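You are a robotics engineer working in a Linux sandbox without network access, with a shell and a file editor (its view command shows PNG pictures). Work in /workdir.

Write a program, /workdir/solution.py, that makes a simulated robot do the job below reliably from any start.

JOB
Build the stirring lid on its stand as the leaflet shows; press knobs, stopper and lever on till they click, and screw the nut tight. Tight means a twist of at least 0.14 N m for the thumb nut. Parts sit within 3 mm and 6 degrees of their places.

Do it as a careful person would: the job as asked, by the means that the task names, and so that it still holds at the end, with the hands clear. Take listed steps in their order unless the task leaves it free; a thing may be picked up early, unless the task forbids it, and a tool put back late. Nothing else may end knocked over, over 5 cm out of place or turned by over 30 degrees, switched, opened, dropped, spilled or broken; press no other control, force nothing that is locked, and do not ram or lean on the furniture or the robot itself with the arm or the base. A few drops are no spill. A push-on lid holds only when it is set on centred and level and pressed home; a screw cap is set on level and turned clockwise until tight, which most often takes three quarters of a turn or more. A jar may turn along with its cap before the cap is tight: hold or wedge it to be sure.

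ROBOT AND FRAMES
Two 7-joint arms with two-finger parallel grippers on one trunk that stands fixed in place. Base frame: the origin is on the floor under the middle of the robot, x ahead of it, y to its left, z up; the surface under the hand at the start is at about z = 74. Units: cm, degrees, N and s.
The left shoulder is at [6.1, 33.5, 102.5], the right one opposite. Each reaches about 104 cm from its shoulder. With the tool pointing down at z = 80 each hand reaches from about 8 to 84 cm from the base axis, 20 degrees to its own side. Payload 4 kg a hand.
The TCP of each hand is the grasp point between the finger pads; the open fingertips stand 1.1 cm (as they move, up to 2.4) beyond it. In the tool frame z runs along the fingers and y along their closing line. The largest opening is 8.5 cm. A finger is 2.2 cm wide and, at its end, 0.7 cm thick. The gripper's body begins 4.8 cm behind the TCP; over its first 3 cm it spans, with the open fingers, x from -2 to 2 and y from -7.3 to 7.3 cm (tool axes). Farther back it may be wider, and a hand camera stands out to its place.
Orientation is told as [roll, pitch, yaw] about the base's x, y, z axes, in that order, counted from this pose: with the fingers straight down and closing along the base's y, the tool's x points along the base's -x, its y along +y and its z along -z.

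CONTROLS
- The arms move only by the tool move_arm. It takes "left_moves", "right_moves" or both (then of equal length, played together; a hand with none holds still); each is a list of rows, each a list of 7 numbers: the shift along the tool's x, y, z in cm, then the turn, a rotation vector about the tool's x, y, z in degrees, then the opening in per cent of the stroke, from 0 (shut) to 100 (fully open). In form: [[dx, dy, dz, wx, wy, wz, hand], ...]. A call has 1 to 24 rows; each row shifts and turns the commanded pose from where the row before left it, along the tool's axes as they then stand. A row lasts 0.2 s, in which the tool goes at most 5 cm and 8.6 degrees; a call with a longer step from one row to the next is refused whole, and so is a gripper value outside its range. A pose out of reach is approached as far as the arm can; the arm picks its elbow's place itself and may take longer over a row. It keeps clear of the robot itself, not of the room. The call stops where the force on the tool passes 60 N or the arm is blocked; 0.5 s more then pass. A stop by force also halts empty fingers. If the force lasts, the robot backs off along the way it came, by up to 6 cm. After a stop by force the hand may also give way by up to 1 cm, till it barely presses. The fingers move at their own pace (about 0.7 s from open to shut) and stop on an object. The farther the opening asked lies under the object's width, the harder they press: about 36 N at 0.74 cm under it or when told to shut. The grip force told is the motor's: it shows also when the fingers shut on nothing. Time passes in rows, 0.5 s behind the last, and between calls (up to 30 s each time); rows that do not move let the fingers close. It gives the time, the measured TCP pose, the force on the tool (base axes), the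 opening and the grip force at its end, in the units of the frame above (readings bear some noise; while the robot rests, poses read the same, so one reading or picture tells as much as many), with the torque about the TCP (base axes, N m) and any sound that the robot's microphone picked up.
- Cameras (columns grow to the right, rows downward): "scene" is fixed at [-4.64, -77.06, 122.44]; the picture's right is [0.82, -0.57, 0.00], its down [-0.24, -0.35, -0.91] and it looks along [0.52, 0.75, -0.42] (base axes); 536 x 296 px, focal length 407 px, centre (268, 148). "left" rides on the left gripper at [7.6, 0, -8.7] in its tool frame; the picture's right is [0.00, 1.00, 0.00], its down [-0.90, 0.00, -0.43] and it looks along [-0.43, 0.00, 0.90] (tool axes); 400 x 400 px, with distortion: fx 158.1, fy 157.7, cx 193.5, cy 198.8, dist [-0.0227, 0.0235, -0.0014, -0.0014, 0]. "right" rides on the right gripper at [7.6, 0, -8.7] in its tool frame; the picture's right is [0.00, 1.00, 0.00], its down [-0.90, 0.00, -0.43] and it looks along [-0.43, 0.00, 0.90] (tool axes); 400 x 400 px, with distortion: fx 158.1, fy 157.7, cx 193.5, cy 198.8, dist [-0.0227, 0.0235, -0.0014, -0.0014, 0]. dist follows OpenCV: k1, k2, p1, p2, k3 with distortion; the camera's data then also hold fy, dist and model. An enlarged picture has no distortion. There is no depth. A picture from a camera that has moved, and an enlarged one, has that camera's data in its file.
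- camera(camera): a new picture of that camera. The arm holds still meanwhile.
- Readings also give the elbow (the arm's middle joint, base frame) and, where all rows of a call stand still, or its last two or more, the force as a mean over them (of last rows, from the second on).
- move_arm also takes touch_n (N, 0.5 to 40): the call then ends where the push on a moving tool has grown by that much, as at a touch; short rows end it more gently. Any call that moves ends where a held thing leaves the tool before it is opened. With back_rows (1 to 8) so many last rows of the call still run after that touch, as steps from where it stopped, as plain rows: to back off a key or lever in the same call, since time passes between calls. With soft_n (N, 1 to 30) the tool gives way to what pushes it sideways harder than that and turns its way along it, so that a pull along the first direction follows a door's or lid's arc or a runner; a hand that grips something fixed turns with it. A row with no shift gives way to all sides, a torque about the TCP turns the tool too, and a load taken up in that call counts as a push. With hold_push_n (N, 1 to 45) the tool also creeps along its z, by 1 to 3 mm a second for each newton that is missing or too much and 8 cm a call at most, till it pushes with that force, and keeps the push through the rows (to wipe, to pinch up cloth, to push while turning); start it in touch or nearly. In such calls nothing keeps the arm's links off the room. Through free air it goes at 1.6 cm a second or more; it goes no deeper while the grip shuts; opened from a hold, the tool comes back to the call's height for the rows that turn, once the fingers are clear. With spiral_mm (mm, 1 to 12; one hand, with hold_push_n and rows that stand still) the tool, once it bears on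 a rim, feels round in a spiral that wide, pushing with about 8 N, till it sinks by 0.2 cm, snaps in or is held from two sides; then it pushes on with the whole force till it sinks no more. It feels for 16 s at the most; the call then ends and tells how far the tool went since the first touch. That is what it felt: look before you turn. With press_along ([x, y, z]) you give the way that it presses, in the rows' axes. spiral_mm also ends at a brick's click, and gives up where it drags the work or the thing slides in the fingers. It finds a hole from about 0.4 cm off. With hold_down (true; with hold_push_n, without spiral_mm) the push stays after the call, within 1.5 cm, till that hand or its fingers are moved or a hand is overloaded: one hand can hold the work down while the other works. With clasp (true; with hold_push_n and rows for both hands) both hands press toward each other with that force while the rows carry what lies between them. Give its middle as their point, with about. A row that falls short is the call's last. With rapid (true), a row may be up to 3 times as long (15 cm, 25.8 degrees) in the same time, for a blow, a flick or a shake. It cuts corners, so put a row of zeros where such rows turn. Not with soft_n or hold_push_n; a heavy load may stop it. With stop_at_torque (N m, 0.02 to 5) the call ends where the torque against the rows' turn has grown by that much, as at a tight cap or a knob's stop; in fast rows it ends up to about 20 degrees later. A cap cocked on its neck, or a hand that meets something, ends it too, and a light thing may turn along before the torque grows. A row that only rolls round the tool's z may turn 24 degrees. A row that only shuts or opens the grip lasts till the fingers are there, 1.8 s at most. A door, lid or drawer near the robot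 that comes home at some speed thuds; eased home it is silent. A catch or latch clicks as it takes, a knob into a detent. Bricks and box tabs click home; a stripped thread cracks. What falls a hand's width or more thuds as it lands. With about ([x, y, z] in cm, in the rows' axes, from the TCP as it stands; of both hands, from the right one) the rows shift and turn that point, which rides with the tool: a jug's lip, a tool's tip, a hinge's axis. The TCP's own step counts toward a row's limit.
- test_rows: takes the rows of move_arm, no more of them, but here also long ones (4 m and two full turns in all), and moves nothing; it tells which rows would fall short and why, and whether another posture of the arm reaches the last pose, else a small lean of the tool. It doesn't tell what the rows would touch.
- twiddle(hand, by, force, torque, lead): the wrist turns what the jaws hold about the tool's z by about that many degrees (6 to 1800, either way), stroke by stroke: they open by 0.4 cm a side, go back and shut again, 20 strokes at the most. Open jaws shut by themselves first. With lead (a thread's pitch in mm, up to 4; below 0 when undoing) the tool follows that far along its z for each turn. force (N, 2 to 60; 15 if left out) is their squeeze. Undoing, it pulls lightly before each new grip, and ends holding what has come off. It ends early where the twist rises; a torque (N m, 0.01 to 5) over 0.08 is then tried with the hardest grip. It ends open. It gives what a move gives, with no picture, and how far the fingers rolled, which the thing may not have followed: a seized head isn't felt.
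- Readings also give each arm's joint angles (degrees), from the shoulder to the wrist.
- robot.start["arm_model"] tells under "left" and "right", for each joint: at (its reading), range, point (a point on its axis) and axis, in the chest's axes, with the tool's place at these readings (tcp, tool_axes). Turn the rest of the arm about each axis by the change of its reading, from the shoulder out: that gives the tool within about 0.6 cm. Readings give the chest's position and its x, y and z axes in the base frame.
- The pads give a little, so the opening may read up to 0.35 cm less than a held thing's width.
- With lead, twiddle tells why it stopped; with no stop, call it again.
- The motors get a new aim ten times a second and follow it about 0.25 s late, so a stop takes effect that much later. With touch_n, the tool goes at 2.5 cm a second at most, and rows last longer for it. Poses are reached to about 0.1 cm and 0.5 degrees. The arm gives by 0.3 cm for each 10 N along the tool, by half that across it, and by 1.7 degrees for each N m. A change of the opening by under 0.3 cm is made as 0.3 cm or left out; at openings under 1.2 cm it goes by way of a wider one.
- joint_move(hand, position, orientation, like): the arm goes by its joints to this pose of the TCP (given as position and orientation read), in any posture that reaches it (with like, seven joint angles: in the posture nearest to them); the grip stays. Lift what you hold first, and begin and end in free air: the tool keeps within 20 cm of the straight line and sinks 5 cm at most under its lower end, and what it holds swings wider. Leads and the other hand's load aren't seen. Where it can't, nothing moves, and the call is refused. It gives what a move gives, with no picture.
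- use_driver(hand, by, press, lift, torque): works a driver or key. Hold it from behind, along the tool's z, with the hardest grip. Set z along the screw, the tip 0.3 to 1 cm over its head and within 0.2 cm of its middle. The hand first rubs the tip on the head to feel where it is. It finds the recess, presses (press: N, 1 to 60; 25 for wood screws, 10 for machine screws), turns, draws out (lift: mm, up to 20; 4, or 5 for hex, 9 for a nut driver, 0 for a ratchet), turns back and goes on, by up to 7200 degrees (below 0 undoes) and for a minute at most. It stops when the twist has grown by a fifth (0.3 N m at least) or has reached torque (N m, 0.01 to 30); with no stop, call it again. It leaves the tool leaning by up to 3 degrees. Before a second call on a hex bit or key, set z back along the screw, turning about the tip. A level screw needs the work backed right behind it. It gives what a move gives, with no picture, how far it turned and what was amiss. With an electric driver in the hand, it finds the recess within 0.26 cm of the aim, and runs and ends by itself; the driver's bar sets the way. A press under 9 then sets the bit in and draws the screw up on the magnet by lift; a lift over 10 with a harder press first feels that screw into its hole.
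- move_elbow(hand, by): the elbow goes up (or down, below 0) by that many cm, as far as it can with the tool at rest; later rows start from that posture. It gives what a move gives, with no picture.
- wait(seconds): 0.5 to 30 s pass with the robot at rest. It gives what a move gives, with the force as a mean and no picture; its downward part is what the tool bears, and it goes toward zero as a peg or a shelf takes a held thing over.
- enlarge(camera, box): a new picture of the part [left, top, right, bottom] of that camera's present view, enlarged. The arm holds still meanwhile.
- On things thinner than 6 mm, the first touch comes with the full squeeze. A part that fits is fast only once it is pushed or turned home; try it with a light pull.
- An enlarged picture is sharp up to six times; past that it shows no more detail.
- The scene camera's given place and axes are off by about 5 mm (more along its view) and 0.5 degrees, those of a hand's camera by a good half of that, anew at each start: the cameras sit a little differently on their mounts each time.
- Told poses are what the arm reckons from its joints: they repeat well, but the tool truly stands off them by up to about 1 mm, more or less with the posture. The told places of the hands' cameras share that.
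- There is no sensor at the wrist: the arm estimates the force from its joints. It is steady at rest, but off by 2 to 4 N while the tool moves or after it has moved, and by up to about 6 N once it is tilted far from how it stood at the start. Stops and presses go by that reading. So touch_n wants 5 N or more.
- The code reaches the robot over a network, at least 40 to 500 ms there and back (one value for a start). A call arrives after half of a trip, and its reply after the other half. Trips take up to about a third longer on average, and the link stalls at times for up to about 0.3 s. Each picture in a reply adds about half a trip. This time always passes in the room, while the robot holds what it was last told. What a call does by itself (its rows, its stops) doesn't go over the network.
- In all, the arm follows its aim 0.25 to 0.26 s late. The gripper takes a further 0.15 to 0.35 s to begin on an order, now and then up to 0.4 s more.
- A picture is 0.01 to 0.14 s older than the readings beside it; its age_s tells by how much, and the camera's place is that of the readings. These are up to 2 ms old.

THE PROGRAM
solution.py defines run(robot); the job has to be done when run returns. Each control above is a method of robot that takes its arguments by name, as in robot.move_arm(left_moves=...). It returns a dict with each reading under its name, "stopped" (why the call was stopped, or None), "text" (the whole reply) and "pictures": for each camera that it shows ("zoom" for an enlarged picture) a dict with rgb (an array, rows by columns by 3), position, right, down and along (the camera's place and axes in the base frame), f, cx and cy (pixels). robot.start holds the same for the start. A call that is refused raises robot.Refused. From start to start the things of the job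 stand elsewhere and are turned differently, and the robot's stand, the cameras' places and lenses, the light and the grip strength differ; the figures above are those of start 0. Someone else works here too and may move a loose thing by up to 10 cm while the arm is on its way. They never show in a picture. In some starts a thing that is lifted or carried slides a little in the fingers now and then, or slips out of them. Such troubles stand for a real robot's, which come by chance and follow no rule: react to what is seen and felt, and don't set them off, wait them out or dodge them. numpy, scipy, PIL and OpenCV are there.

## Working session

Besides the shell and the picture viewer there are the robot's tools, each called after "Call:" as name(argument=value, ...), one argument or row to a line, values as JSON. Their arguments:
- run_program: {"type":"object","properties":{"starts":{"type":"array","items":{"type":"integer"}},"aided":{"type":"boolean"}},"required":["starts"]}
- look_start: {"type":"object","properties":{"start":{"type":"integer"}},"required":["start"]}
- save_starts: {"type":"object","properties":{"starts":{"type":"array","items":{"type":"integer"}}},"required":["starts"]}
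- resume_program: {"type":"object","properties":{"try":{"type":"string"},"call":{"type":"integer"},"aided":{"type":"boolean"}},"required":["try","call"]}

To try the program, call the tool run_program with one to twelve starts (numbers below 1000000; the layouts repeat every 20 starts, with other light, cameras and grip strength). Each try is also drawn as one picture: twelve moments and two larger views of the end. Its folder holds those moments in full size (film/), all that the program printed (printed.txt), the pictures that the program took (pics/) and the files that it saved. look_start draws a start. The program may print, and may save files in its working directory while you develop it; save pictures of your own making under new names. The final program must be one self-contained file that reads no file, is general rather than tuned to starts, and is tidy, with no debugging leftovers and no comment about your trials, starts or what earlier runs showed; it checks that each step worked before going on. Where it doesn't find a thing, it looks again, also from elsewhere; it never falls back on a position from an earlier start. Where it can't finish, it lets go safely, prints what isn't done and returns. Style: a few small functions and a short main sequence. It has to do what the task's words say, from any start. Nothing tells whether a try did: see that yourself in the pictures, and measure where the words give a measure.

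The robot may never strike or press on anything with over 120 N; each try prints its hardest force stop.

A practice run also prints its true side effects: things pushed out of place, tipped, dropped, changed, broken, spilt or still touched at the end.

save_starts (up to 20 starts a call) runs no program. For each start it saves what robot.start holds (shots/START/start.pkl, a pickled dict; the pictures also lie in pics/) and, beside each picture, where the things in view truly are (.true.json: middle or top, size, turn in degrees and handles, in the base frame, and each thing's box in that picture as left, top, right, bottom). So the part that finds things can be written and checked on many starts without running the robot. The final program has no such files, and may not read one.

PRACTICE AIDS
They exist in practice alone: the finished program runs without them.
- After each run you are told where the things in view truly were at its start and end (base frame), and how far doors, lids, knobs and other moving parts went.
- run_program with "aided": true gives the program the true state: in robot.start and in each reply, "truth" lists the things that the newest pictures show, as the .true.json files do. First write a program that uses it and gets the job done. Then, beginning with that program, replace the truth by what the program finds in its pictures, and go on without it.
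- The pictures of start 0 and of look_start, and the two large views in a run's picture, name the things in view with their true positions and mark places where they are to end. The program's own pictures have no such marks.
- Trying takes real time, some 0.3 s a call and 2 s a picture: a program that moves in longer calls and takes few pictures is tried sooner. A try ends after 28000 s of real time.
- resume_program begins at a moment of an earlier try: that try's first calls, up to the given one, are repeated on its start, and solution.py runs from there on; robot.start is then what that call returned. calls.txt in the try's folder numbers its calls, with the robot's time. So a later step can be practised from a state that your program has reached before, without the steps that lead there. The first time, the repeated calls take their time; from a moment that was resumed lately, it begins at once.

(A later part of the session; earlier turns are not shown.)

```bash
cd /workdir && cat src/a_geom.py src/b_shape.py src/c_view.py
```

```text
"""Builds the stirring lid on its stand, step by step as the leaflet shows.

Every part is found in the hand cameras by matching its shape, is stood upright where need be, is
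measured again in the fingers, is set in its place by feel, and is looked at once more when let go.
Lengths are in cm, angles in degrees, and poses are 4 x 4 matrices in the base frame.
"""
import collections
import contextlib
import functools
import itertools

import cv2
import numpy as np
from scipy.spatial.transform import Rotation

X, Y, Z = np.eye(3)
IDENTITY = np.eye(4)


class Trouble(Exception):
    """A step did not work as it should."""


class Refusal(Trouble):
    """The robot would not do what it was asked."""


# ------------------------------------------------------------------------------------------ poses

def shift(x=0.0, y=0.0, z=0.0):
    return placed(IDENTITY, (x, y, z))


def turn(axis, degrees=1.0):
    pose = IDENTITY.copy()
    pose[:3, :3] = cv2.Rodrigues(np.radians(degrees) * np.asarray(axis, float))[0]
    return pose


def frame(x, y, z, origin):
    pose = np.eye(4)
    pose[:3] = np.column_stack([x, y, z, origin])
    return pose


def inverse(pose):
    back = pose.T.copy()
    back[:3, 3], back[3, :3] = -pose[:3, 3] @ pose[:3, :3], 0
    return back


def apply(pose, points):
    return np.asarray(points, float) @ pose[:3, :3].T + pose[:3, 3]


def placed(pose, origin):
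    """The same orientation at another place."""
    pose = pose.copy()
    pose[:3, 3] = origin
    return pose


def about(point, rotation):
    """The motion that turns things about a point."""
    return shift(*point) @ rotation @ shift(*-point)


def unit(vector):
    return vector / np.maximum(np.linalg.norm(vector, axis=-1, keepdims=True), 1e-12)


def angle(a, b):
    return np.degrees(np.arccos(np.clip(unit(a) @ unit(b), -1, 1)))


def swing(a, b):
    """The least turn that takes direction a to direction b."""
    axis = np.cross(a, b)
    if np.linalg.norm(axis) < 1e-9:
        axis = np.cross(a, [0.3, 0.5, 0.8])
    return turn(unit(axis), angle(a, b))


def difference(a, b):
    """Shift and rotation vector from pose a to pose b, in the axes of a."""
    step = inverse(a) @ b
    return np.r_[step[:3, 3], Rotation.from_matrix(step[:3, :3]).as_rotvec(degrees=True)]


def stepped(pose, step):
    return pose @ placed(turn(step[3:]), step[:3])


def distance(a, b):
    return np.linalg.norm(a[:3, 3] - b[:3, 3])


def heading(vector):
    return np.degrees(np.arctan2(vector[1], vector[0]))


def wrapped(degrees, period=360.0):
    return (degrees + period / 2) % period - period / 2


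# ----------------------------------------------------------------------------------------- shapes

class Piece:
    """A convex solid of one colour, lofted through counter-clockwise rings from the bottom up."""

    def __init__(self, colour, rings):
        self.colour, self.rings = colour, np.asarray(rings, float)
        self.corners = self.rings.reshape(-1, 3)
        around, upward = np.roll(self.rings, -1, axis=1) - self.rings, np.diff(self.rings, axis=0)
        sides = unit(np.cross(around[:-1] + around[1:], upward))
        cap = np.broadcast_to(unit(np.cross(around[0, 0], around[0, 1])), sides[:1].shape)
        faces = np.concatenate([-cap, sides, cap])
        normals = np.vstack([-cap[0, :1], sides.reshape(-1, 3), cap[0, :1]])
        anchors = np.vstack([self.rings[0, :1], self.rings[:-1].reshape(-1, 3), self.rings[-1, :1]])
        self.planes = np.column_stack([normals, (normals * anchors).sum(axis=1)])
        level = np.concatenate([self.rings, around, faces[:-1], faces[1:]], axis=2)
        rising = np.concatenate([self.rings[:-1], upward, np.roll(sides, 1, axis=1), sides], axis=2)
        self.edges = np.concatenate([level, rising]).reshape(-1, 4, 3)

    def holds(self, points, margin=0.0):
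        return (points @ self.planes[:, :3].T < self.planes[:, 3] + margin).all(axis=-1)

    def moved(self, pose):
        return Piece(self.colour, apply(pose, self.rings))


def lathe(colour, *profile, at=(0, 0), sides=32):
    """A solid of revolution through (radius, height) pairs."""
    around = np.linspace(0, 2 * np.pi, sides, endpoint=False)
    return Piece(colour, [np.column_stack([at[0] + radius * np.cos(around), at[1] + radius * np.sin(around),
                                           np.full(sides, height)]) for radius, height in profile])


def rod(colour, radius, bottom, top, at=(0, 0), sides=32):
    return lathe(colour, (radius, bottom), (radius, top), at=at, sides=sides)


def prism(colour, outline, bottom, top):
    return Piece(colour, [[(*corner, height) for corner in outline] for height in (bottom, top)])


def block(colour, xs, ys, zs, bevel=0.0):
    (left, right), (near, far), (bottom, top) = sorted(xs), sorted(ys), zs
    levels = [(bevel, bottom), *([(0, bottom + bevel), (0, top - bevel)] if bevel else []), (bevel, top)]
    return Piece(colour, [[(left + cut, near + cut, z), (right - cut, near + cut, z),
                           (right - cut, far - cut, z), (left + cut, far - cut, z)] for cut, z in levels])


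def beam(colour, start, end, width, bottom, top):
    start, end = np.array(start, float), np.array(end, float)
    across = unit(end - start)[::-1] * [-1, 1] * width / 2
    return prism(colour, [start - across, end - across, end + across, start + across], bottom, top)


def hoop(colour, inner, outer, bottom, top, sides=24):
    rays = [np.array([np.cos(a), np.sin(a)]) for a in np.linspace(0, 2 * np.pi, sides + 1)]
    return [prism(colour, [inner * a, outer * a, outer * b, inner * b], bottom, top) for a, b in zip(rays, rays[1:])]


class Shape:
    """A rigid thing made of convex pieces, with points spread along the edges of the coloured ones.

    The first piece is the plainest patch of colour; `patch` leads from the middle to it. `creases` says whether
    edges within one colour show, and `sheen` how squarely a shiny face must be seen to show its own colour.
    """

    def __init__(self, pieces, spacing=0.15, creases=True, sheen=0.0):
        self.pieces, self.creases, self.sheen = pieces, creases, sheen
        self.corners = np.vstack([piece.corners for piece in pieces])
        self.middle = (self.corners.min(axis=0) + self.corners.max(axis=0)) / 2
        self.patch = pieces[0].corners.mean(axis=0) - self.middle
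        self.radius = np.linalg.norm(self.corners - self.middle, axis=1).max()
        self.planes = np.vstack([piece.planes for piece in pieces])
        self.first_plane = np.cumsum([0] + [len(piece.planes) for piece in pieces[:-1]])
        self.first_corner = np.cumsum([0] + [len(piece.corners) for piece in pieces[:-1]])
        self.colours = np.array([piece.colour for piece in pieces])
        edges = np.vstack([piece.edges for piece in pieces])
        counts = np.maximum(np.round(np.linalg.norm(edges[:, 1], axis=1) / spacing), 1).astype(int)
        colours = np.repeat(np.repeat(self.colours, [len(piece.edges) for piece in pieces]), counts)
        along = np.concatenate([(np.arange(count) + 0.5) / count for count in counts])
        edges = np.repeat(edges, counts, axis=0)
        self.skin = edges[:, 0] + along[:, None] * edges[:, 1]
        self.points, self.point_colours, edges = (values[colours != ""] for values in (self.skin, colours, edges))
        self.tangents, self.faces = unit(edges[:, 1]), edges[:, 2:]
        self.sharp = (self.faces[:, 0] * self.faces[:, 1]).sum(axis=1) < 0.6

    def entries(self, eye, points):
        """How far toward each point a ray from the eye enters each piece (1 is at the point)."""
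        rate = (points - eye) @ self.planes[:, :3].T
        with np.errstate(divide="ignore", invalid="ignore"):
            cross = (self.planes[:, 3] - self.planes[:, :3] @ eye) / rate
        enter = np.maximum.reduceat(np.where(rate < 0, cross, 0), self.first_plane, axis=1)
        leave = np.minimum.reduceat(np.where(rate >= 0, cross, np.inf), self.first_plane, axis=1)
        return np.where(leave > enter, enter, np.inf)

    def outline(self, eye):
        """The edge points seen from the eye, the way out across each, and whether it bounds or creases a colour."""
        sight = unit(self.points - eye)
        facing = -(self.faces * sight[:, None]).sum(axis=2)
        shown = facing > self.sheen * self.sharp[:, None]
        index = np.flatnonzero((shown[:, 0] != shown[:, 1]) | (shown[:, 0] & self.sharp & (facing.min(axis=1) > 0.1)))
        facing, shown, faces = facing[index], shown[index], self.faces[index]
        folded = facing.min(axis=1) > 0
        outward = unit(np.cross(sight[index], self.tangents[index]))
        averted = faces[np.arange(len(index)), facing.argmin(axis=1)]
        outward[(outward * averted).sum(axis=1) < 0] *= -1
        entries = self.entries(eye, self.points[index] + 0.04 * np.where(folded[:, None], faces.sum(axis=1), outward))
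        gap = (entries.min(axis=1) - 1) * np.linalg.norm(self.points[index] - eye, axis=1)
        on_itself = np.isfinite(gap) & ~folded & (self.colours[entries.argmin(axis=1)] == self.point_colours[index])
        bounds, creases = ~shown.all(axis=1) & ~on_itself, (folded | on_itself) & self.creases
        clear = (gap > 0.25 * ~folded) & (bounds | creases)
        return index[clear], outward[clear], bounds[clear], creases[clear]


def fingertip(width):
    """How far the fingertips stand beyond the TCP at an opening."""
    return np.sqrt(5.715 ** 2 - (width / 2 - 0.55) ** 2) - 3.266


@functools.cache
def fingers(width):
    """The fingers in the tool frame: two pads with rounded ends, each with a wider part behind it."""
    arc = np.radians(np.arange(0, 91, 18))
    corner = np.column_stack([0.6 + 0.5 * np.cos(arc), 0.5 * np.sin(arc) - 0.5])
    pad = prism("dark", [(1.1, -3.75), *corner, *corner[::-1] * [-1, 1], (-1.1, -3.75)], -0.65, 0)
    back = Piece("", [block("", (-1.1, 1.1), (-5.0, -0.9), (-1.4, 0)).rings[0],
                      block("", (-0.75, 0.75), (-5.0, -0.3), (-0.65, 0)).rings[0]])
    sides = [turn(Z, yaw) @ shift(0, width / 2, fingertip(width)) @ turn(X, 90) for yaw in (0, 180)]
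    return Shape([piece.moved(side) for side in sides for piece in (pad, back)], 0.1, creases=False)

# ----------------------------------------------------------------------------------------- seeing

def ramp(value, none, full):
    return np.clip((value - none) / (full - none), 0, 1)


def disc(size):
    return cv2.getStructuringElement(cv2.MORPH_ELLIPSE, (size, size))


def tint(name, red, blue, light, glare):
    """How much pixels look like a colour, from log(red / green), log(blue / green), relative brightness and glare."""
    warmth = red - blue
    if name == "blue":
        return ramp(-warmth, 0.35, 0.7)
    if name == "green":
        return ramp(-red, 0.1, 0.35) * ramp(-blue, 0.0, 0.2)
    if name == "red":
        return ramp(red + blue, 0.15, 0.5) * ramp(red, 0.3, 0.55)
    if name == "orange":
        return ramp(warmth, 0.65, 0.9) * ramp(red + blue / 3, 0.0, 0.1) * ramp(-blue - red / 2, 0.0, 0.15)
    if name in ("yellow", "brass", "gold coil"):
        return np.maximum(ramp(-blue - 1.6 * red, 0.05, 0.25) * ramp(red, -0.15, -0.05), glare * (name == "brass"))
    if name == "wood":
        return ramp(warmth, 0.35, 0.6)
    if name in ("white", "steel", "steel coil"):
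        return ramp(abs(warmth) - 0.1 * (name == "steel"), 0.3, 0.1) * ramp(light, -1.0, 0.1)
    if name == "slate":
        return ramp(warmth, 0.1, -0.1) * ramp(light, 0.5, 0.2)
    return ramp(warmth, 0.3, 0.05) * ramp(light, 0.1, -0.3)


class View:
    """A picture with the place of its camera."""

    def __init__(self, picture, arm):
        self.rgb = picture["rgb"]
        self.smooth = cv2.GaussianBlur(self.rgb.astype(np.float32), (0, 0), 0.8)
        self.arm, self.told_tool, self.width = arm, arm.told, arm.width
        self.told = frame(picture["right"], picture["down"], picture["along"], picture["position"])
        self.focal = picture["f"]
        self.centre = np.array([picture["cx"], picture["cy"]])
        self.tints = {}

    @property
    def camera(self):
        return self.told @ self.arm.mount

    @property
    def tool(self):
        return self.told_tool @ self.arm.skew

    def project(self, points):
        seen = apply(inverse(self.camera), points)
        return self.centre + self.focal * seen[..., :2] / np.maximum(seen[..., 2:], 1e-3)

    def scale(self, point):
        """Pixels to a cm at a point."""
        return self.focal / max(apply(inverse(self.camera), point)[2], 1.0)

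    def ray(self, pixel):
        return self.camera[:3, :3] @ unit(np.r_[pixel - self.centre, self.focal])

    def shows(self, points, blockers=(), through_fingers=False):
        """Which points are in the picture, hidden neither by the fingers nor by the blockers."""
        pixels = self.project(points)
        shown = ((pixels > 4) & (pixels < np.array(self.rgb.shape[1::-1]) - 5)).all(axis=-1)
        eye = self.camera[:3, 3]
        rays = unit(points - eye)
        for shape, pose in [*blockers] + [(fingers(self.width), self.tool)] * (not through_fingers):
            near = shown & (np.linalg.norm(np.cross(rays, apply(pose, shape.middle) - eye), axis=1) < shape.radius)
            if near.any():
                back = inverse(pose)
                shown[near] = shape.entries(apply(back, eye), apply(back, points[near])).min(axis=1) > 0.998
        return shown

    def likeness(self, colour):
        """A map of how much each pixel looks like a colour; the last few maps are kept."""
        if colour not in self.tints:
            self.tints = dict(list(self.tints.items())[-2:])
            red, green, blue = cv2.split(cv2.log(self.smooth * np.float32(self.arm.balance) + 6))
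            light = (red + green + blue) / 3
            found = tint(colour, red - green, blue - green, light - np.median(light[::4, ::4]),
                         ramp(self.smooth[..., 1], 235, 250))
            if colour.endswith("coil"):
                found = cv2.morphologyEx(found, cv2.MORPH_CLOSE, disc(2 * int(self.focal / 120) + 3))
            self.tints[colour] = cv2.GaussianBlur(found, (0, 0), 0.8)
        return self.tints[colour]


def sample(image, pixels):
    return cv2.remap(image, pixels.astype(np.float32), None, cv2.INTER_LINEAR, borderMode=cv2.BORDER_REPLICATE)


def shades(view, points):
    """The logarithm of the brightness at a grid of points."""
    return np.log(sample(view.smooth, view.project(points)).sum(axis=2) + 10)


def drawn_outline(shape, pose, view, blockers):
    """The outline as a picture should show it: edge points, pixels, outward normals, and which bound or crease."""
    index, outward, bounds, creases = shape.outline(apply(inverse(pose), view.camera[:3, 3]))
    keep = view.shows(apply(pose, shape.points[index]), blockers, shape is fingers(view.width))
    index, outward = index[keep], outward[keep]
    pixels, ahead, beside = (view.project(apply(pose, shape.points[index] + 0.01 * way))
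                             for way in (0, shape.tangents[index], outward))
    normals = unit(ahead - pixels)[:, ::-1] * [1, -1]
    normals *= np.sign(((beside - pixels) * normals).sum(axis=1))[:, None]
    return index, pixels, normals, bounds[keep], creases[keep]


def edge_profiles(view, colours, across, normals, bounds, creases):
    """Along lines of pixels across an outline: how steeply the picture changes, and how well the colours fit an edge."""
    like = np.zeros(across.shape[:2])
    for colour in set(colours):
        like[colours == colour] = sample(view.likeness(colour), across[colours == colour])
    beside = 1.2 * normals[:, None, ::-1] * [1, -1]
    profile = sum(sample(view.smooth, across + side * beside) for side in (-1, 0, 1)) / 3
    slope = np.linalg.norm(profile[:, 4:-2] - profile[:, 2:-4], axis=2)
    if colours[0].endswith("coil"):
        slope = 60 * np.clip(like[:, 2:-4] - like[:, 4:-2], 0, None)
    drop = np.clip(like[:, :-6] + like[:, 1:-5] - like[:, 5:-1] - like[:, 6:], 0, None) / 2
    return slope, drop * bounds[:, None] + 0.45 * np.sqrt(like[:, :-6] * like[:, 6:]) * creases[:, None]


def find_edges(shape, pose, view, reach, blockers=()):
    """Looks across the outline for the picture's edges: model points, pixels, normals and strengths."""
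    index, pixels, normals, bounds, creases = drawn_outline(shape, pose, view, blockers)
    if not len(index):
        return np.zeros((0, 3)), pixels, pixels, np.zeros(0)
    reach = max(reach * view.scale(apply(pose, shape.points[index].mean(axis=0))), 2.5)
    steps = np.arange(-int(reach) - 4, int(reach) + 5)
    across = pixels[:, None] + steps[:, None] * normals[:, None]
    slope, drop = edge_profiles(view, shape.point_colours[index], across, normals, bounds, creases)
    score = np.sqrt(slope) * drop * np.exp(-0.5 * (steps[3:-3] / reach) ** 2)
    peaks = (slope[:, 1:-1] >= slope[:, :-2]) & (slope[:, 1:-1] > slope[:, 2:])
    rows, best = np.arange(len(index)), (score[:, 1:-1] * peaks).argmax(axis=1) + 1
    before, peak, after = (slope[rows, best + side] for side in (-1, 0, 1))
    offset = steps[3:-3][best] + np.clip(0.5 * (before - after) / np.minimum(before - 2 * peak + after, -1e-6), -1, 1)
    strength = ramp(drop[rows, best], 0.05, 0.4) * ramp(peak, 2, 8) * peaks[rows, best - 1]
    return shape.points[index], pixels + offset[:, None] * normals, normals, strength


def settle(misses, weights, tolerances, step, spread):
    """Robust least squares: the step that brings the misses to nothing, held near zero within the spread."""
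    for _ in range(4):
        now = misses(step)
        slopes = np.column_stack([(misses(step + 0.01 * way) - now) / 0.01 for way in np.eye(len(step))])
        trust = weights / (1 + (now / tolerances) ** 2) ** 2
        normal = slopes.T @ (trust[:, None] * slopes) + np.diag(spread ** -2.0)
        step = step - np.linalg.solve(normal, slopes.T @ (trust * now) + step / spread ** 2)
    return step


def adjust(sightings, place, spread, reach, blockers=(), step=None):
    """Finds the step for which place(step) lays each (shape, view) on the edges seen, and the share that agrees."""
    step = np.zeros(len(spread)) if step is None else step
    scales = [view.scale(apply(pose, shape.middle)) for (shape, view), pose in zip(sightings, place(step))]

    def misses(step):
        return np.concatenate([((view.project(apply(pose, points)) - pixels) * normals).sum(axis=1)
                               for (_, view), pose, (points, pixels, normals, _) in zip(sightings, place(step), edges)])

    for span in (reach, reach * 0.6, reach * 0.35, 0.1, 0.06):
        edges = [find_edges(shape, pose, view, span, blockers) for (shape, view), pose in zip(sightings, place(step))]
        counts = [len(edge[3]) for edge in edges]
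        if sum(counts) < 8:
            return step, 0.0
        strength = np.concatenate([edge[3] for edge in edges])
        tolerances = np.maximum(0.6 * span * np.repeat(scales, counts), 1.0)
        weights = strength * 60 / np.maximum(np.repeat(counts, counts), 40)
        step = settle(misses, weights, tolerances, step, np.array(spread))
    return step, float(np.mean(strength * (abs(misses(step)) < 1.5 * tolerances)))


# How far a fit may move a thing: along x, y and z, and about them.
FREE = (1.0, 1.0, 1.0, 15.0, 15.0, 15.0)
LEVEL = (1.0, 1.0, 1.0, 0.01, 0.01, 15.0)
SLIDING = (1.0, 1.0, 0.001, 0.01, 0.01, 15.0)


def fit(shape, pose, views, spread=FREE, pivot=None, reach=0.4, blockers=()):
    """Moves a shape, within a spread in a pivot's axes, onto the pictures; gives the pose and the share that agrees."""
    pivot = shift(*apply(pose, shape.middle)) if pivot is None else pivot
    local = inverse(pivot) @ pose

    def place(step):
        """The arm's own errors let each picture stand off a little by itself."""
        pose = stepped(pivot, step[:6]) @ local
        return [shift(*view.told[:3, :2] @ own) @ pose for view, own in zip(views, step[6:].reshape(-1, 2))]

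    play = [0.05 if len(views) > 1 else 0.001] * 2 * len(views)
    step, share = adjust([(shape, view) for view in views], place, [*spread, *play], reach, blockers)
    return stepped(pivot, step[:6]) @ local, share


def refit(shape, pose, views, spread, pivot=None, blockers=()):
    """Fits a shape close to where it should be, unless a place farther off agrees clearly better."""
    near, far = (fit(shape, pose, views, spread, pivot, reach, blockers) for reach in (0.12, 0.4))
    return far if far[1] > near[1] + 0.15 else near


def stencil(shape, pose, eye, density, half):
    """Weights that add up how a colour fills a shape's silhouette, less how it fills the rim round it."""
    middle, rays = apply(pose, shape.middle), apply(pose, shape.corners) - eye
    shadow = (eye + rays * (middle[2] - eye[2]) / rays[:, 2:] - middle)[:, :2]
    corners = (16 * (half + density * shadow)).astype(np.int32)
    mask = np.zeros((2 * half + 1,) * 2, np.uint8)
    for piece, pixels in zip(shape.pieces, np.split(corners, shape.first_corner[1:])):
        if piece.colour == shape.colours[0]:
            cv2.fillConvexPoly(mask, cv2.convexHull(pixels), 1, cv2.LINE_8, 4)
    band = cv2.dilate(mask, disc(2 * max(int(0.3 * density), 2) + 1)) - mask
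    return (mask / max(mask.sum(), 1) - band / max(band.sum(), 1)).astype(np.float32)


def match(shape, turns, middle, views, slack):
    """Slides a shape's silhouettes over the pictures, laid flat at its height; gives (score, pose) pairs, best first."""
    span = 1.3 * shape.radius + 0.5
    density = min(40 / span, 16)
    half, room = int(span * density), int(slack * density)
    ticks = np.arange(-half - room, half + room + 1) / density
    ground = middle + np.stack(np.meshgrid(ticks, ticks, 0), axis=-1)[:, :, 0]
    flat = [(view.camera[:3, 3], sample(view.likeness(shape.colours[0]), view.project(ground))) for view in views]
    found = []
    for pose in turns:
        pose = placed(pose, middle - pose[:3, :3] @ shape.middle)
        normal, pull, total = 0.001 * np.eye(3), 0.001 * middle, 0.0
        for eye, like in flat:
            scores = cv2.matchTemplate(like, stencil(shape, pose, eye, density, half), cv2.TM_CCORR)
            _, score, _, spot = cv2.minMaxLoc(scores)
            ray = unit(ground[spot[1] + half, spot[0] + half] - eye)
            across = np.eye(3) - np.outer(ray, ray)
            normal, pull, total = normal + across, pull + across @ eye, total + score
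        found.append((total / len(views), shift(*(np.linalg.solve(normal, pull) - middle)) @ pose))
    return sorted(found, key=lambda pair: -pair[0])
```

```bash
cd /workdir && cat src/d_arm.py src/e_parts.py src/f_find.py
```

```text
# ------------------------------------------------------------------------------------------- arms

STROKE = 8.5
DOWN = np.diag([-1.0, 1.0, -1.0, 1.0])
CAMERA = frame(Y, [-0.9026, 0, -0.4304], [-0.4304, 0, 0.9026], [7.6, 0, -8.7])


class Kinematics:
    """Postures of a seven-joint arm, from the robot's own model of it."""

    def __init__(self, model, chest, outward):
        self.points = np.array(model["point"]) + chest
        self.axes = np.array(model["axis"])
        self.at = np.array(model["at"])
        self.range = np.array(model["range"])
        self.tool = frame(*model["tool_axes"], np.array(model["tcp"]) + chest)
        self.outward = outward
        straight = self.links(np.zeros(7))
        axes = np.array([link[:3, :3] @ axis for link, axis in zip(straight, self.axes)])
        self.signs = np.sign(np.where(np.arange(7) % 2, axes[:, 1], axes[:, 2]))
        self.straight_tool = (straight[-1] @ self.tool)[:3, :3]
        self.shoulder = np.r_[self.points[0, :2], self.points[1, 2]]
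        ends = [self.shoulder, self.points[3], self.points[5], self.tool[:3, 3]]
        self.lengths = np.linalg.norm(np.diff(ends, axis=0), axis=1)

    def links(self, joints):
        turns = map(turn, unit(self.axes), joints - self.at)
        return list(itertools.accumulate(map(about, self.points, turns), np.matmul))

    def pose(self, joints):
        return self.links(joints)[-1] @ self.tool

    def follow(self, joints, tool):
        """The posture that an arm comes to when it goes from some joint angles straight to a pose."""
        for _ in range(4):
            now = self.pose(joints)
            rates = np.column_stack([difference(now, self.pose(joints + way)) for way in np.eye(7)])
            joints = joints + np.linalg.lstsq(rates, difference(now, tool), rcond=0.01)[0]
        return joints

    def postures(self, tool):
        """The elbow-up postures that reach a pose, and how awkward each is."""
        upper, fore, hand = self.lengths
        wrist = tool[:3, 3] - hand * tool[:3, 2]
        span = np.linalg.norm(wrist - self.shoulder)
        crowded = np.linalg.norm(wrist - [self.shoulder * [1, -1, 1], [-3, 0, 112]], axis=1).min() < 15
        if crowded or not (1.0 + abs(upper - fore) < span < upper + fore - 1.5 and -25 < wrist[1] * self.outward < 52):
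            return np.zeros((0, 7)), np.zeros(0)
        along = unit(wrist - self.shoulder)
        side = unit(np.cross(Z, along))
        foot = (span ** 2 + upper ** 2 - fore ** 2) / (2 * span)
        swivel = np.arange(-30.0, 51.0, 5.0)
        out = (np.outer(np.cos(np.radians(swivel)), np.cross(along, side))
               + np.outer(np.sin(np.radians(swivel)), side * self.outward))
        elbow = foot * along + np.sqrt(upper ** 2 - foot ** 2) * out
        z = unit(elbow)
        y = unit(np.cross(z, span * along - elbow))
        arm = np.stack([np.cross(y, z), y, z], axis=2)
        bend = angle(elbow[0], span * along - elbow[0])
        hand = (arm @ turn(Y, bend)[:3, :3]).transpose(0, 2, 1) @ tool[:3, :3] @ self.straight_tool.T
        joints = self.signs * np.column_stack([euler_zyz(arm), np.full(len(z), bend), euler_zyz(hand)])
        room = np.minimum(joints - self.range[:, 0], self.range[:, 1] - joints)
        room = np.column_stack([room + [0, 0, 0, 3, 0, 0, 0], abs(joints[:, 5]) - 8])
        cost = (np.clip(1 - room / 25, 0, None) ** 2).sum(axis=1) * 3 + ((swivel - 5) / 40) ** 2
        sideways = (self.shoulder + elbow)[:, 1] * self.outward
        good = (room.min(axis=1) > 7) & (sideways < 50) & (sideways > -8)
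        return joints[good], cost[good]


def euler_zyz(turns):
    return np.degrees(np.column_stack([np.arctan2(turns[:, 1, 2], turns[:, 0, 2]),
                                       np.arccos(np.clip(turns[:, 2, 2], -1, 1)),
                                       np.arctan2(turns[:, 2, 1], -turns[:, 2, 0])]))


class Arm:
    """One arm with its gripper and its camera.

    `mount`, `skew` and `balance` correct the camera's told place, the hand's told axes and the colours.
    `held` is the thing in the fingers and `hold` its pose in the tool frame; `shunned` are poses that did not work.
    """

    def __init__(self, robot, side, readings):
        self.robot, self.side, self.readings = robot, side, readings
        self.outward = 1 if side == "left" else -1
        self.kinematics = Kinematics(robot.start["arm_model"][side], robot.start["chest position"], self.outward)
        self.opening = STROKE
        self.mount, self.skew, self.balance = IDENTITY, IDENTITY, np.ones(3)
        self.held, self.hold, self.gripped = None, None, 0.0
        self.clicks, self.shunned = 0, []

    def reading(self, name):
        return np.array(self.readings[f"{self.side}_{name}"])

    @property
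    def told(self):
        tool = np.eye(4)
        tool[:3, :3] = Rotation.from_euler("xyz", self.reading("orientation"), degrees=True).as_matrix()
        return placed(tool @ DOWN, self.reading("position"))

    @property
    def pose(self):
        return self.told @ self.skew

    @property
    def width(self):
        return float(self.reading("gripper_width"))

    def call(self, name, **arguments):
        """Uses one of the robot's controls, and takes note of the readings, of clicks and of a slip."""
        try:
            reply = getattr(self.robot, name)(**arguments)
        except self.robot.Refused as refusal:
            raise Refusal(f"the robot refused a move: {refusal}") from None
        self.readings.update(reply)
        self.clicks += "snap" in reply["text"]
        if self.held and "left the tool" in (reply["stopped"] or ""):
            raise Trouble(f"the {self.held.kind.name} slipped in the fingers")
        return reply

    def lost_hold(self):
        return self.width < self.gripped - 0.5 or self.reading("grasp_force") < 0.5

    def release(self):
        """Notes that the part in the fingers stays where it now is."""
        if self.held:
            self.held.pose, self.held = self.pose @ self.hold, None

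    def rows(self, steps, **options):
        """Plays steps of the tool; gives the last reply."""
        rows = [[*map(float, step), 100 * self.opening / STROKE] for step in steps]
        for first in range(0, len(rows), 24):
            reply = self.call("move_arm", **{f"{self.side}_moves": rows[first:first + 24]}, **options)
            if reply["stopped"]:
                break
        return reply

    def move(self, *goals, pace=4.0, **options):
        """Goes in straight lines, at most `pace` cm a row, and comes to rest at each goal."""
        steps, now = [], self.told
        for goal in goals:
            start, whole = now, difference(now, goal @ inverse(self.skew))
            count = int(max(np.linalg.norm(whole[:3]) / pace, np.linalg.norm(whole[3:]) / 8.0)) + 1
            for done in range(1, count + 1):
                after = stepped(start, whole * done / count)
                steps.append(difference(now, after))
                now = after
            steps.append(np.zeros(6))
        return self.rows(steps, **options)

    def grip(self, opening):
        self.opening = float(np.clip(opening, 0, STROKE))
        return self.rows([np.zeros(6)])

    def posture(self, tool):
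        """The best posture for a pose and its cost, or None if the pose is out of reach or shunned."""
        joints, cost = self.kinematics.postures(tool)
        failed = any(distance(tool, pose) < 4 and abs(tool - pose)[:3, :3].max() < 0.3 for pose in self.shunned)
        if failed or not len(joints):
            return None
        cost = cost + (((joints - self.reading("joint angles")) / 200) ** 2).sum(axis=1)
        return joints[cost.argmin()], cost.min()

    def swing_to(self, tool, joints):
        angles = Rotation.from_matrix((tool @ DOWN)[:3, :3]).as_euler("xyz", degrees=True)
        return self.call("joint_move", hand=self.side, position=tool[:3, 3].tolist(),
                         orientation=angles.tolist(), like=joints.tolist())

    def look(self, point, radius):
        """An enlarged picture of what lies within the radius of a point."""
        seen = apply(inverse(self.told @ CAMERA @ self.mount), point)
        slope = seen[:2] / seen[2]
        half = np.clip(158 * radius / seen[2] * np.sqrt(1 + slope @ slope), 33, 199)
        middle = np.clip([193.5, 198.8] + 158 * slope, half, 400 - half)
        return View(self.picture(*(middle - half), *(middle + half)), self)

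    def panorama(self):
        """One sharp picture of all that lies ahead of the fingers, put together from enlarged ones."""
        whole, focal, centre = np.zeros((800, 1160, 3), np.uint8), 495.0, np.array([580.0, 600.0])
        for left, top in itertools.product((0, 128, 256), (0, 128)):
            tile = self.picture(left, top, left + 136, top + 136)
            zoom = focal / tile["f"]
            onto = np.column_stack([zoom * np.eye(2), centre - zoom * np.array([tile["cx"], tile["cy"]])])
            cv2.warpAffine(tile["rgb"], onto, whole.shape[1::-1], whole, borderMode=cv2.BORDER_TRANSPARENT)
        return View({**tile, "rgb": whole, "f": focal, "cx": centre[0], "cy": centre[1]}, self)

    def picture(self, *box):
        return self.call("enlarge", camera=self.side, box=[int(round(edge)) for edge in box])["pictures"]["zoom"]


# ------------------------------------------------------------------------------------------ parts

class Kind:
    """What is known of a sort of thing: its shape, its symmetry, how it may lie and where to hold it.

    A grip is (middle, closing axis, width, half sizes of the touched patch); the first is the best.
    `rests` are the tilts in which it lies on a flat top, upright first; `leans` are others it may have.
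    `stands` are the tilts in which the hand may set it down.
    `hole` says that only a blind hole in its underside tells its two ends apart.
    """

    def __init__(self, name, shape, spins=1, flips=False, rests=(), leans=(), grips=(), hole=False, stands=()):
        self.name, self.shape, self.grips, self.hole = name, shape, grips, hole
        self.round = spins > 4
        self.rests, self.leans = [np.eye(4), *rests], list(leans)
        self.stands = stands or self.rests
        self.flip = shift(z=shape.corners[:, 2].max() + shape.corners[:, 2].min()) @ turn(X, 180)
        self.symmetries = np.array([turn(Z, 360 * spin / spins) @ flip for spin in range(spins)
                                    for flip in [np.eye(4), self.flip][:1 + flips]])

    def nearest(self, pose, other):
        """Of all poses that look like one pose, that which is turned least from another."""
        alike = pose @ self.symmetries
        pose = alike[(alike[:, :3, :3] * other[:3, :3]).sum(axis=(1, 2)).argmax()]
        return pose @ turn(Z, difference(pose, other)[5] * self.round)


def turned(name, pieces, width, band, flips=False, hole=False, **looks):
    """A round part, held by a band of its side or from end to end."""
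    shape = Shape(pieces, 0.1, **looks)
    height, (low, high) = 2 * shape.middle[2], band
    return Kind(name, shape, 24, flips, hole=hole, rests=[turn(Y, tilt) for tilt in (90, 180)[:2 - flips]],
                leans=[turn(Y, tilt) for tilt in (45, 135)[:2 - flips]],
                stands=[turn(Y, tilt) for tilt in ((0, 15, 30, 90) if width > 1.3 * height else (0, 90))],
                grips=[((0, 0, (low + high) / 2), Y, width, (0, 0, (high - low) / 2)),
                       ((0, 0, height / 2), Z, height, (width / 4, width / 4, 0))])


def pin(colour, radius, bottom, top, at=(0, 0)):
    return lathe(colour, (radius, bottom), (radius, top - 0.12), (radius - 0.08, top), at=at, sides=16)


def radial_grips(height, width, half):
    return [((0, 0, height), turn(Z, yaw)[:3, 1], width, (0, 0, half)) for yaw in range(0, 180, 30)]


PAIR = (-1, 1)
SIDES = [turn(X, 90), turn(X, -90), turn(X, 180)]
KNOB_PINS = [(3.0, 3.8), (-3.0, 3.8), (-3.0, -3.8), (3.0, -3.8)]
PADDLE_HOLDER = (7.7, -4.97)

STAND = Kind("stand", Shape([
    block("slate", (-7.24, 9.72), (-6.98, 6.98), (0, 1.0), 0.06), *hoop("white", 5.02, 5.75, 8.13, 8.15),
    *[block("yellow", (6.3, 7.28), (1.24 * side, 1.8 * side), (8.15, 8.9)) for side in PAIR],
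    block("", (6.3, 7.28), (-1.8, 1.8), (1.0, 8.15)), rod("", 1.0, 1.0, 2.9, sides=12),
    *[block("", (2.3 * side, 3.3 * side), (-0.8, 0.8), (1.0, 4.2)) for side in PAIR],
    *[rod("", 0.3, 1.0, 7.6, (3.8 * x, 3.8 * y), 8) for x in PAIR for y in PAIR]], 0.4, creases=False))
SMALL_BOARD = Kind("board of small parts", Shape([
    block("wood", (-10.95, 10.95), (-10.95, 10.95), (0, 1.2), 0.05), rod("dark", 0.75, 1.2, 1.95, (3.46, -7.8), 16),
    *[rod("", 0.25, 1.2, 2.05, (-7.53, y), 12) for y in (-7.8, -2.6, 2.6, 7.8)],
    rod("", 0.36, 1.2, 2.4, (-2.03, 2.6), 12), rod("", 0.26, 1.2, 2.25, (-2.03, -2.6), 12),
    block("", (1.96, 4.96), (7.2, 8.4), (1.2, 1.9)), block("", (7.77, 9.15), (-5, -4), (1.2, 2.4))],
    0.5, creases=False))
LARGE_BOARD = Kind("board of large parts", Shape([
    block("wood", (-12.7, 12.7), (-11.45, 11.45), (0, 1.2), 0.05), rod("dark", 0.88, 1.2, 3.25, PADDLE_HOLDER, 16),
    *[block("", (5.0, 10.4), (y - 0.3, y + 0.3), (1.2, 2.0)) for y in (3.45, 8.25)]], 0.5, creases=False))
LEAFLET = Kind("leaflet", Shape([block("white", (0, 0.3), (-21.3, 21.3), (z, z + 2)).moved(turn(Y, 29))
                                 for z in range(0, 34, 2)], 1.5, creases=False))

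PADDLE = Kind("paddle", Shape([
    block("steel", (-3.58, 3.58), (-0.15, 0.15), (2.35, 5.2), 0.05), rod("steel", 0.6, 2.4, 5.7, sides=16),
    lathe("steel", (0.4, 12.6), (0.4, 13.3), (0.3, 13.5), sides=16), rod("", 0.39, 0, 12.7, sides=16)],
    0.15, sheen=0.3), spins=2, leans=[turn(X, 90)], grips=radial_grips(11.6, 0.8, 1.5))
LID = Kind("lid", Shape([
    rod("white", 5.9, 0.7, 1.3, sides=48), block("white", (5.7, 11.2), (-1.1, 1.1), (0.8, 1.8), 0.1),
    rod("white", 1.1, 1.2, 2.1), rod("white", 0.7, 1.2, 2.1, (0, 3.6), 24), rod("", 4.95, 0, 0.7),
    *[pin("white", 0.3, 1.2, 2.3, at) for at in KNOB_PINS], pin("white", 0.35, 1.2, 2.5, (4.6, 0)),
    pin("white", 0.25, 1.7, 2.8, (9.2, 0)), block("dark", (-5.2, -3.2), (-1, 1), (1.89, 1.9)),
    block("", (-5.7, -2.5), (-1.5, 1.5), (1.2, 1.5)),
    *[block("", (-5.75, -2.45), (1.5 * side, 1.78 * side), (1.2, 2.3)) for side in PAIR],
    *[block("", (1.55 * side - 4.1, 1.75 * side - 4.1), (-1.4, 1.4), (1.2, 2.1)) for side in PAIR]], 0.2),
    grips=radial_grips(1.7, 2.2, 0.4) + [((9.8, 0, 1.3), Y, 2.2, (1.0, 0, 0.4))])
KNOB = turned("knob", [lathe("blue", (0.79, 0.53), (0.79, 1.73), (0.58, 1.95)), rod("blue", 0.755, 0, 0.7)],
              1.5, (0.2, 1.75), hole=True)
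STOPPER = turned("stopper", [lathe("white", (0.655, 0.75), (0.655, 2.07), (0.53, 2.18)),
                             lathe("white", (0.29, 0), (0.38, 0.16), (0.38, 0.75))], 1.3, (0.8, 2.05))
SHUTTER = Kind("shutter", Shape([
    block("dark", (-1.5, 1.5), (-1.4, 1.4), (0, 0.3)), block("dark", (-0.83, 0.83), (-0.58, 0.58), (0.2, 1.6)),
    pin("dark", 0.24, 1.5, 2.5)], 0.12), spins=2, leans=[turn(axis, tilt) for axis in (X, Y) for tilt in (60, 120)],
    grips=[((0, 0, 1.0), Y, 1.2, (0.8, 0, 0.55)), ((0, 0, 1.0), X, 1.7, (0, 0.55, 0.55))])
SHORT_SPRING = turned("short spring", [rod("gold coil", 0.46, 0.02, 1.13)], 1.0, (0.05, 1.1), flips=True, creases=False)
LEVER = Kind("lever", Shape([
    rod("red", 0.8, 0, 2.2), pin("red", 0.245, 2.1, 3.0), block("red", (0.5, 2.37), (-0.69, 0.69), (1.21, 2.08), 0.06),
    block("red", (2.25, 5.78), (-0.88, 0.88), (1.84, 2.38), 0.06)], 0.15),
    rests=[turn(Y, 20.3), *SIDES[:2]], leans=SIDES[2:], stands=[turn(Y, 10), *SIDES[:2]],
    grips=[((0, 0, 1.2), Y, 1.6, (0, 0, 0.95)), ((2.5, 0, 1.8), X, 6.6, (0, 0.3, 0.5))])
SEAL = turned("seal", [rod("orange", 0.96, 0, 0.8)], 1.9, (0, 0.8), flips=True)
LONG_SPRING = turned("long spring", [rod("steel coil", 0.64, 0.08, 1.72), rod("", 0.1, 0, 1.8, sides=4)],
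                     1.4, (0.1, 1.7), flips=True, creases=False)
LINK = Kind("link frame", Shape([
    *[rod("yellow", 0.66, 0, 0.7, (4.35 * end, 0), 24) for end in PAIR],
    *[beam("yellow", (3.95 * x, 0.41 * y), (2.2 * x, 1.9 * y), 0.38, 0, 0.68) for x in PAIR for y in PAIR],
    *[beam("yellow", (-2.2, 1.9 * y), (2.2, 1.9 * y), 0.38, 0, 0.68) for y in PAIR]], 0.25),
    spins=2, flips=True, leans=SIDES[:1], grips=[((0, 0, 0.35), Y, 4.2, (1.5, 0, 0.35))])
WASHER = turned("washer", [rod("brass", 1.06, 0, 0.4)], 2.1, (0, 0.4), flips=True, sheen=0.55)
BAR = Kind("drive bar", Shape([
    rod("green", 0.9, 0, 1.0), block("green", (-2.96, 2.96), (-0.37, 0.37), (0.01, 0.99))], 0.15),
    spins=2, flips=True, leans=SIDES[:1],
    grips=[((0, 0, 0.5), Y, 1.8, (0, 0, 0.5)), ((0, 0, 0.5), X, 6.0, (0, 0.35, 0.45))])
NUT = turned("thumb nut", [lathe("dark", (1.19, 0), (1.22, 1.5), (0.85, 1.68))], 2.4, (0.1, 1.5), hole=True, sheen=0.55)

FIXTURES = [STAND, SMALL_BOARD, LARGE_BOARD, LEAFLET]
PLAINEST_FIRST = [LID, LINK, PADDLE, LEVER, BAR, KNOB, SEAL, WASHER, SHUTTER, NUT, STOPPER, LONG_SPRING, SHORT_SPRING]

# The leaflet's steps in their order: a part, what it goes on, its pose there, and how far it slides down to it.
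Seat = collections.namedtuple("Seat", "kind base pose lead click", defaults=[False])
SEATS = [
    Seat(PADDLE, STAND, shift(z=1.0), 1.9),
    Seat(LID, STAND, shift(z=7.48), 7.0),
    *[Seat(KNOB, LID, shift(*at, 1.3), 1.0, click=True) for at in KNOB_PINS],
    Seat(STOPPER, LID, shift(0, 3.6, 1.35), 0.75, click=True),
    Seat(SHUTTER, LID, shift(-4.1, 0, 1.9), 0.4),
    Seat(SHORT_SPRING, LID, shift(9.2, 0, 1.8), 1.0),
    Seat(LEVER, LID, shift(4.6, 0, 1.3), 1.2, click=True),
    Seat(SEAL, LID, shift(z=2.1), 4.9),
    Seat(LONG_SPRING, LID, shift(z=2.9), 4.1),
    Seat(LINK, LID, shift(0.25, 0, 3.5), 0.9),
    Seat(WASHER, LID, shift(z=4.7), 2.3),
    Seat(BAR, LID, shift(z=5.1), 1.9),
    Seat(NUT, LID, shift(z=6.1), 0.9)]


class Thing:
    """A thing on the table and where it was last seen."""

    def __init__(self, kind, pose=None):
        self.kind, self.shape, self.pose = kind, kind.shape, pose
        self.fitted = False

    @property
    def middle(self):
        return apply(self.pose, self.shape.middle)


def hand_boxes(width):
    """Boxes round the gripper in the tool frame: the fingertips, the knuckles, and all that is behind them."""
    half, tip = width / 2, fingertip(width)
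    tips = [((-1.1, half, tip - 3.75), (1.1, half + 0.68, tip)),
            ((-0.8, half, tip - 3.75), (0.8, half + 1.35, tip - 0.45))]
    knuckles = [((-1.95, half + 0.3, tip - 7.0), (1.95, half + 3.3, tip - 3.7))]
    rest = [((-2.0, 0, -10.0), (2.0, 7.3, -4.5)), ((-5.2, 0, -13.0), (3.8, 3.8, -7.9)),
            ((3.8, 0, -11.7), (10.2, 2.0, -7.9)), ((-4.5, 0, -17.0), (8.3, 4.5, -13.0)),
            ((-4.7, 0, -37.0), (4.7, 4.7, -17.0))]
    return np.array(tips), np.array(knuckles), np.array(rest)


@functools.cache
def hand_points(width):
    """Points over the surfaces of the fingertips, of the knuckles and of the rest of the hand."""
    def cover(boxes, spacing):
        found = []
        for low, high in boxes:
            axes = [np.linspace(a, b, int((b - a) / spacing) + 2) for a, b in zip(low, high)]
            grid = np.stack(np.meshgrid(*axes), axis=-1).reshape(-1, 3)
            found.append(grid[((grid == low) | (grid == high)).any(axis=1)])
        return np.vstack(found + [points * [1, -1, 1] for points in found])

    return [cover(boxes, spacing) for boxes, spacing in zip(hand_boxes(width), (0.45, 0.9, 2.2))]


class Relief:
    """How high things stand over each spot of the table, as they are and widened by three margins."""

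    CORNER, CELL, SIZE = np.array([5.0, -90.0]), 0.1, (1900, 950)
    EXACT, TIGHT, EASY, LOOSE = range(4)

    def __init__(self, things, table):
        exact = np.full(self.SIZE, table, np.float32)
        pieces = [apply(thing.pose, piece.corners) for thing in things for piece in thing.shape.pieces]
        for corners in sorted(pieces, key=lambda corners: corners[:, 2].max()):
            cells = (16 * (corners[:, :2] - self.CORNER) / self.CELL).astype(np.int32)
            cv2.fillConvexPoly(exact, cv2.convexHull(cells), float(corners[:, 2].max()), cv2.LINE_4, 4)
        self.maps = [exact, *[cv2.dilate(exact, margin) for margin in (disc(3), disc(9), np.ones((23, 23)))]]

    def height(self, points, margin):
        cells = np.rint((points[..., :2] - self.CORNER) / self.CELL).astype(int)
        rows, columns = np.clip(cells[..., 1], 0, self.SIZE[0] - 1), np.clip(cells[..., 0], 0, self.SIZE[1] - 1)
        return self.maps[margin][rows, columns]

    def gaps(self, tools, points, margin):
        """For each pose of the tool, how far the lowest of its points is above what lies under it."""
        spread = points @ tools[:, :3, :3].transpose(0, 2, 1) + tools[:, None, :3, 3]
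        return (spread[..., 2] - self.height(spread, margin)).min(axis=1)


# ---------------------------------------------------------------------------------- telling things

CROSS = 0.5 * np.array([0 * X, X, -X, Y, -Y])


def candidates(kind, views, level, blockers=()):
    """Places where the pictures show a patch of a kind's colour and about its size."""
    colour = kind.shape.colours[0]
    own = np.vstack([piece.corners for piece in kind.shape.pieces if piece.colour == colour])
    radius = np.sort(np.ptp(own, axis=0))[1] / 2
    found = []
    for view in views:
        eye = view.camera[:3, 3]
        shrink = min(4 * (eye[2] - level) / (radius * view.focal), 1.0)
        like = cv2.resize(view.likeness(colour), None, fx=shrink, fy=shrink, interpolation=cv2.INTER_AREA)
        blob = cv2.GaussianBlur(like, (0, 0), 2.5) - cv2.GaussianBlur(like, (0, 0), 6.0)
        for row, column in np.argwhere((blob == cv2.dilate(blob, np.ones((7, 7)))) & (blob > 0.06)):
            ray = view.ray((np.array([column, row]) + 0.5) / shrink - 0.5)
            point = eye + ray * (level - eye[2]) / ray[2]
            if ray[2] < -0.4 and view.shows(point + CROSS, blockers).sum() > 3:
                found.append((blob[row, column], point))
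    places = []
    for _, point in sorted(found, key=lambda pair: -pair[0]):
        if all(np.linalg.norm(point - other) > max(radius, 1.0) for other in places):
            places.append(point)
    return places


def attitudes(kind, tilt):
    """A tilt turned to every heading that makes a difference."""
    if kind.round and abs(tilt[2, 2]) > 0.99:
        return [tilt]
    return [turn(Z, yaw) @ tilt for yaw in range(0, 360, 15 if kind.shape.radius < 4 else 6)]


def hole_shows(kind, pose, views, blockers):
    """Evidence that the end which the pose takes for the underside has the hole; the other end is evenly lit."""
    rings = [radius * turn(Z, yaw)[:3, 0] for radius in (0.18, 0.31, 0.4, 0.47) for yaw in range(0, 360, 20)]
    evidence = 0.0
    for view, (sign, end) in itertools.product(views, ((1, pose), (-1, pose @ kind.flip))):
        points = apply(end, np.multiply(rings, kind.shape.corners[:, 0].max()))
        if angle(view.camera[:3, 3] - end[:3, 3], -end[:3, 2]) < 57 and view.shows(points, blockers).all():
            evidence += sign * np.clip(shades(view, points[None]).std() - 0.23, -0.15, 0.15)
    return evidence


def seated(kind, pose, views, relief, blockers):
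    """Fits a thing without changing its tilt, set down on the top that it is nearest to."""
    pose, _ = fit(kind.shape, pose, views, LEVEL, reach=0.5, blockers=blockers)
    corners = apply(pose, kind.shape.corners)
    foot = corners[:, 2].min()
    drops = relief.height(corners[corners[:, 2] < foot + 0.05], Relief.EXACT) - foot
    drop = drops[abs(drops).argmin()]
    if abs(drop) > 0.35:
        return pose, fit(kind.shape, pose, views, LEVEL, reach=0.2, blockers=blockers)[1] - 0.15
    return fit(kind.shape, shift(z=drop) @ pose, views, SLIDING, reach=0.2, blockers=blockers)


def distinct(ranks, count):
    """The best few of some scored poses that are turned well away from one another."""
    chosen = []
    for score, pose in ranks:
        if len(chosen) < count and all(np.linalg.norm(difference(pose, other)[3:]) > 40 for _, other in chosen):
            chosen.append((score, pose))
    return chosen


def stripes(views, point):
    """How much fine texture the pictures show at a point, which tells a steel coil from a white stopper."""
    ticks = np.arange(-0.42, 0.43, 0.06)
    grid = np.stack(np.meshgrid(ticks, ticks, 0), axis=-1)[:, :, 0]
    patches = [shades(view, point + grid @ view.camera[:3, :3].T) for view in views]
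    return np.mean([np.std(patch - cv2.GaussianBlur(patch, (0, 0), 2)) for patch in patches])


def recognise(kind, middle, views, relief, blockers):
    """The likeliest pose of a thing of this kind near a point, and how well it explains the pictures."""
    ranked = [match(kind.shape, attitudes(kind, tilt), middle, views,
                    slack=max(1.5, 2.5 * np.linalg.norm(tilt[:2, :3] @ kind.shape.patch)))
              for tilt in kind.rests + kind.leans]
    best = max(ranks[0][0] for ranks in ranked)
    if best < 0.3:
        return ranked[0][0][1], 0.0
    tried = []
    for number, ranks in enumerate(ranked):
        for score, pose in distinct(ranks, 1 if kind.round else 4):
            if score < 0.85 * best:
                continue
            if number < len(kind.rests):
                tried.append(seated(kind, pose, views, relief, blockers))
            pose, share = fit(kind.shape, pose, views, blockers=blockers)
            tried.append((pose, share - 0.12))
    pose, share = max(tried, key=lambda pair: pair[1])
    if kind in (STOPPER, LONG_SPRING):
        share *= ramp(stripes(views, apply(pose, kind.shape.middle)), 0.18 if kind is STOPPER else 0.05, 0.11)
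    return pose, share * ramp(best, 0.2, 0.6)
```

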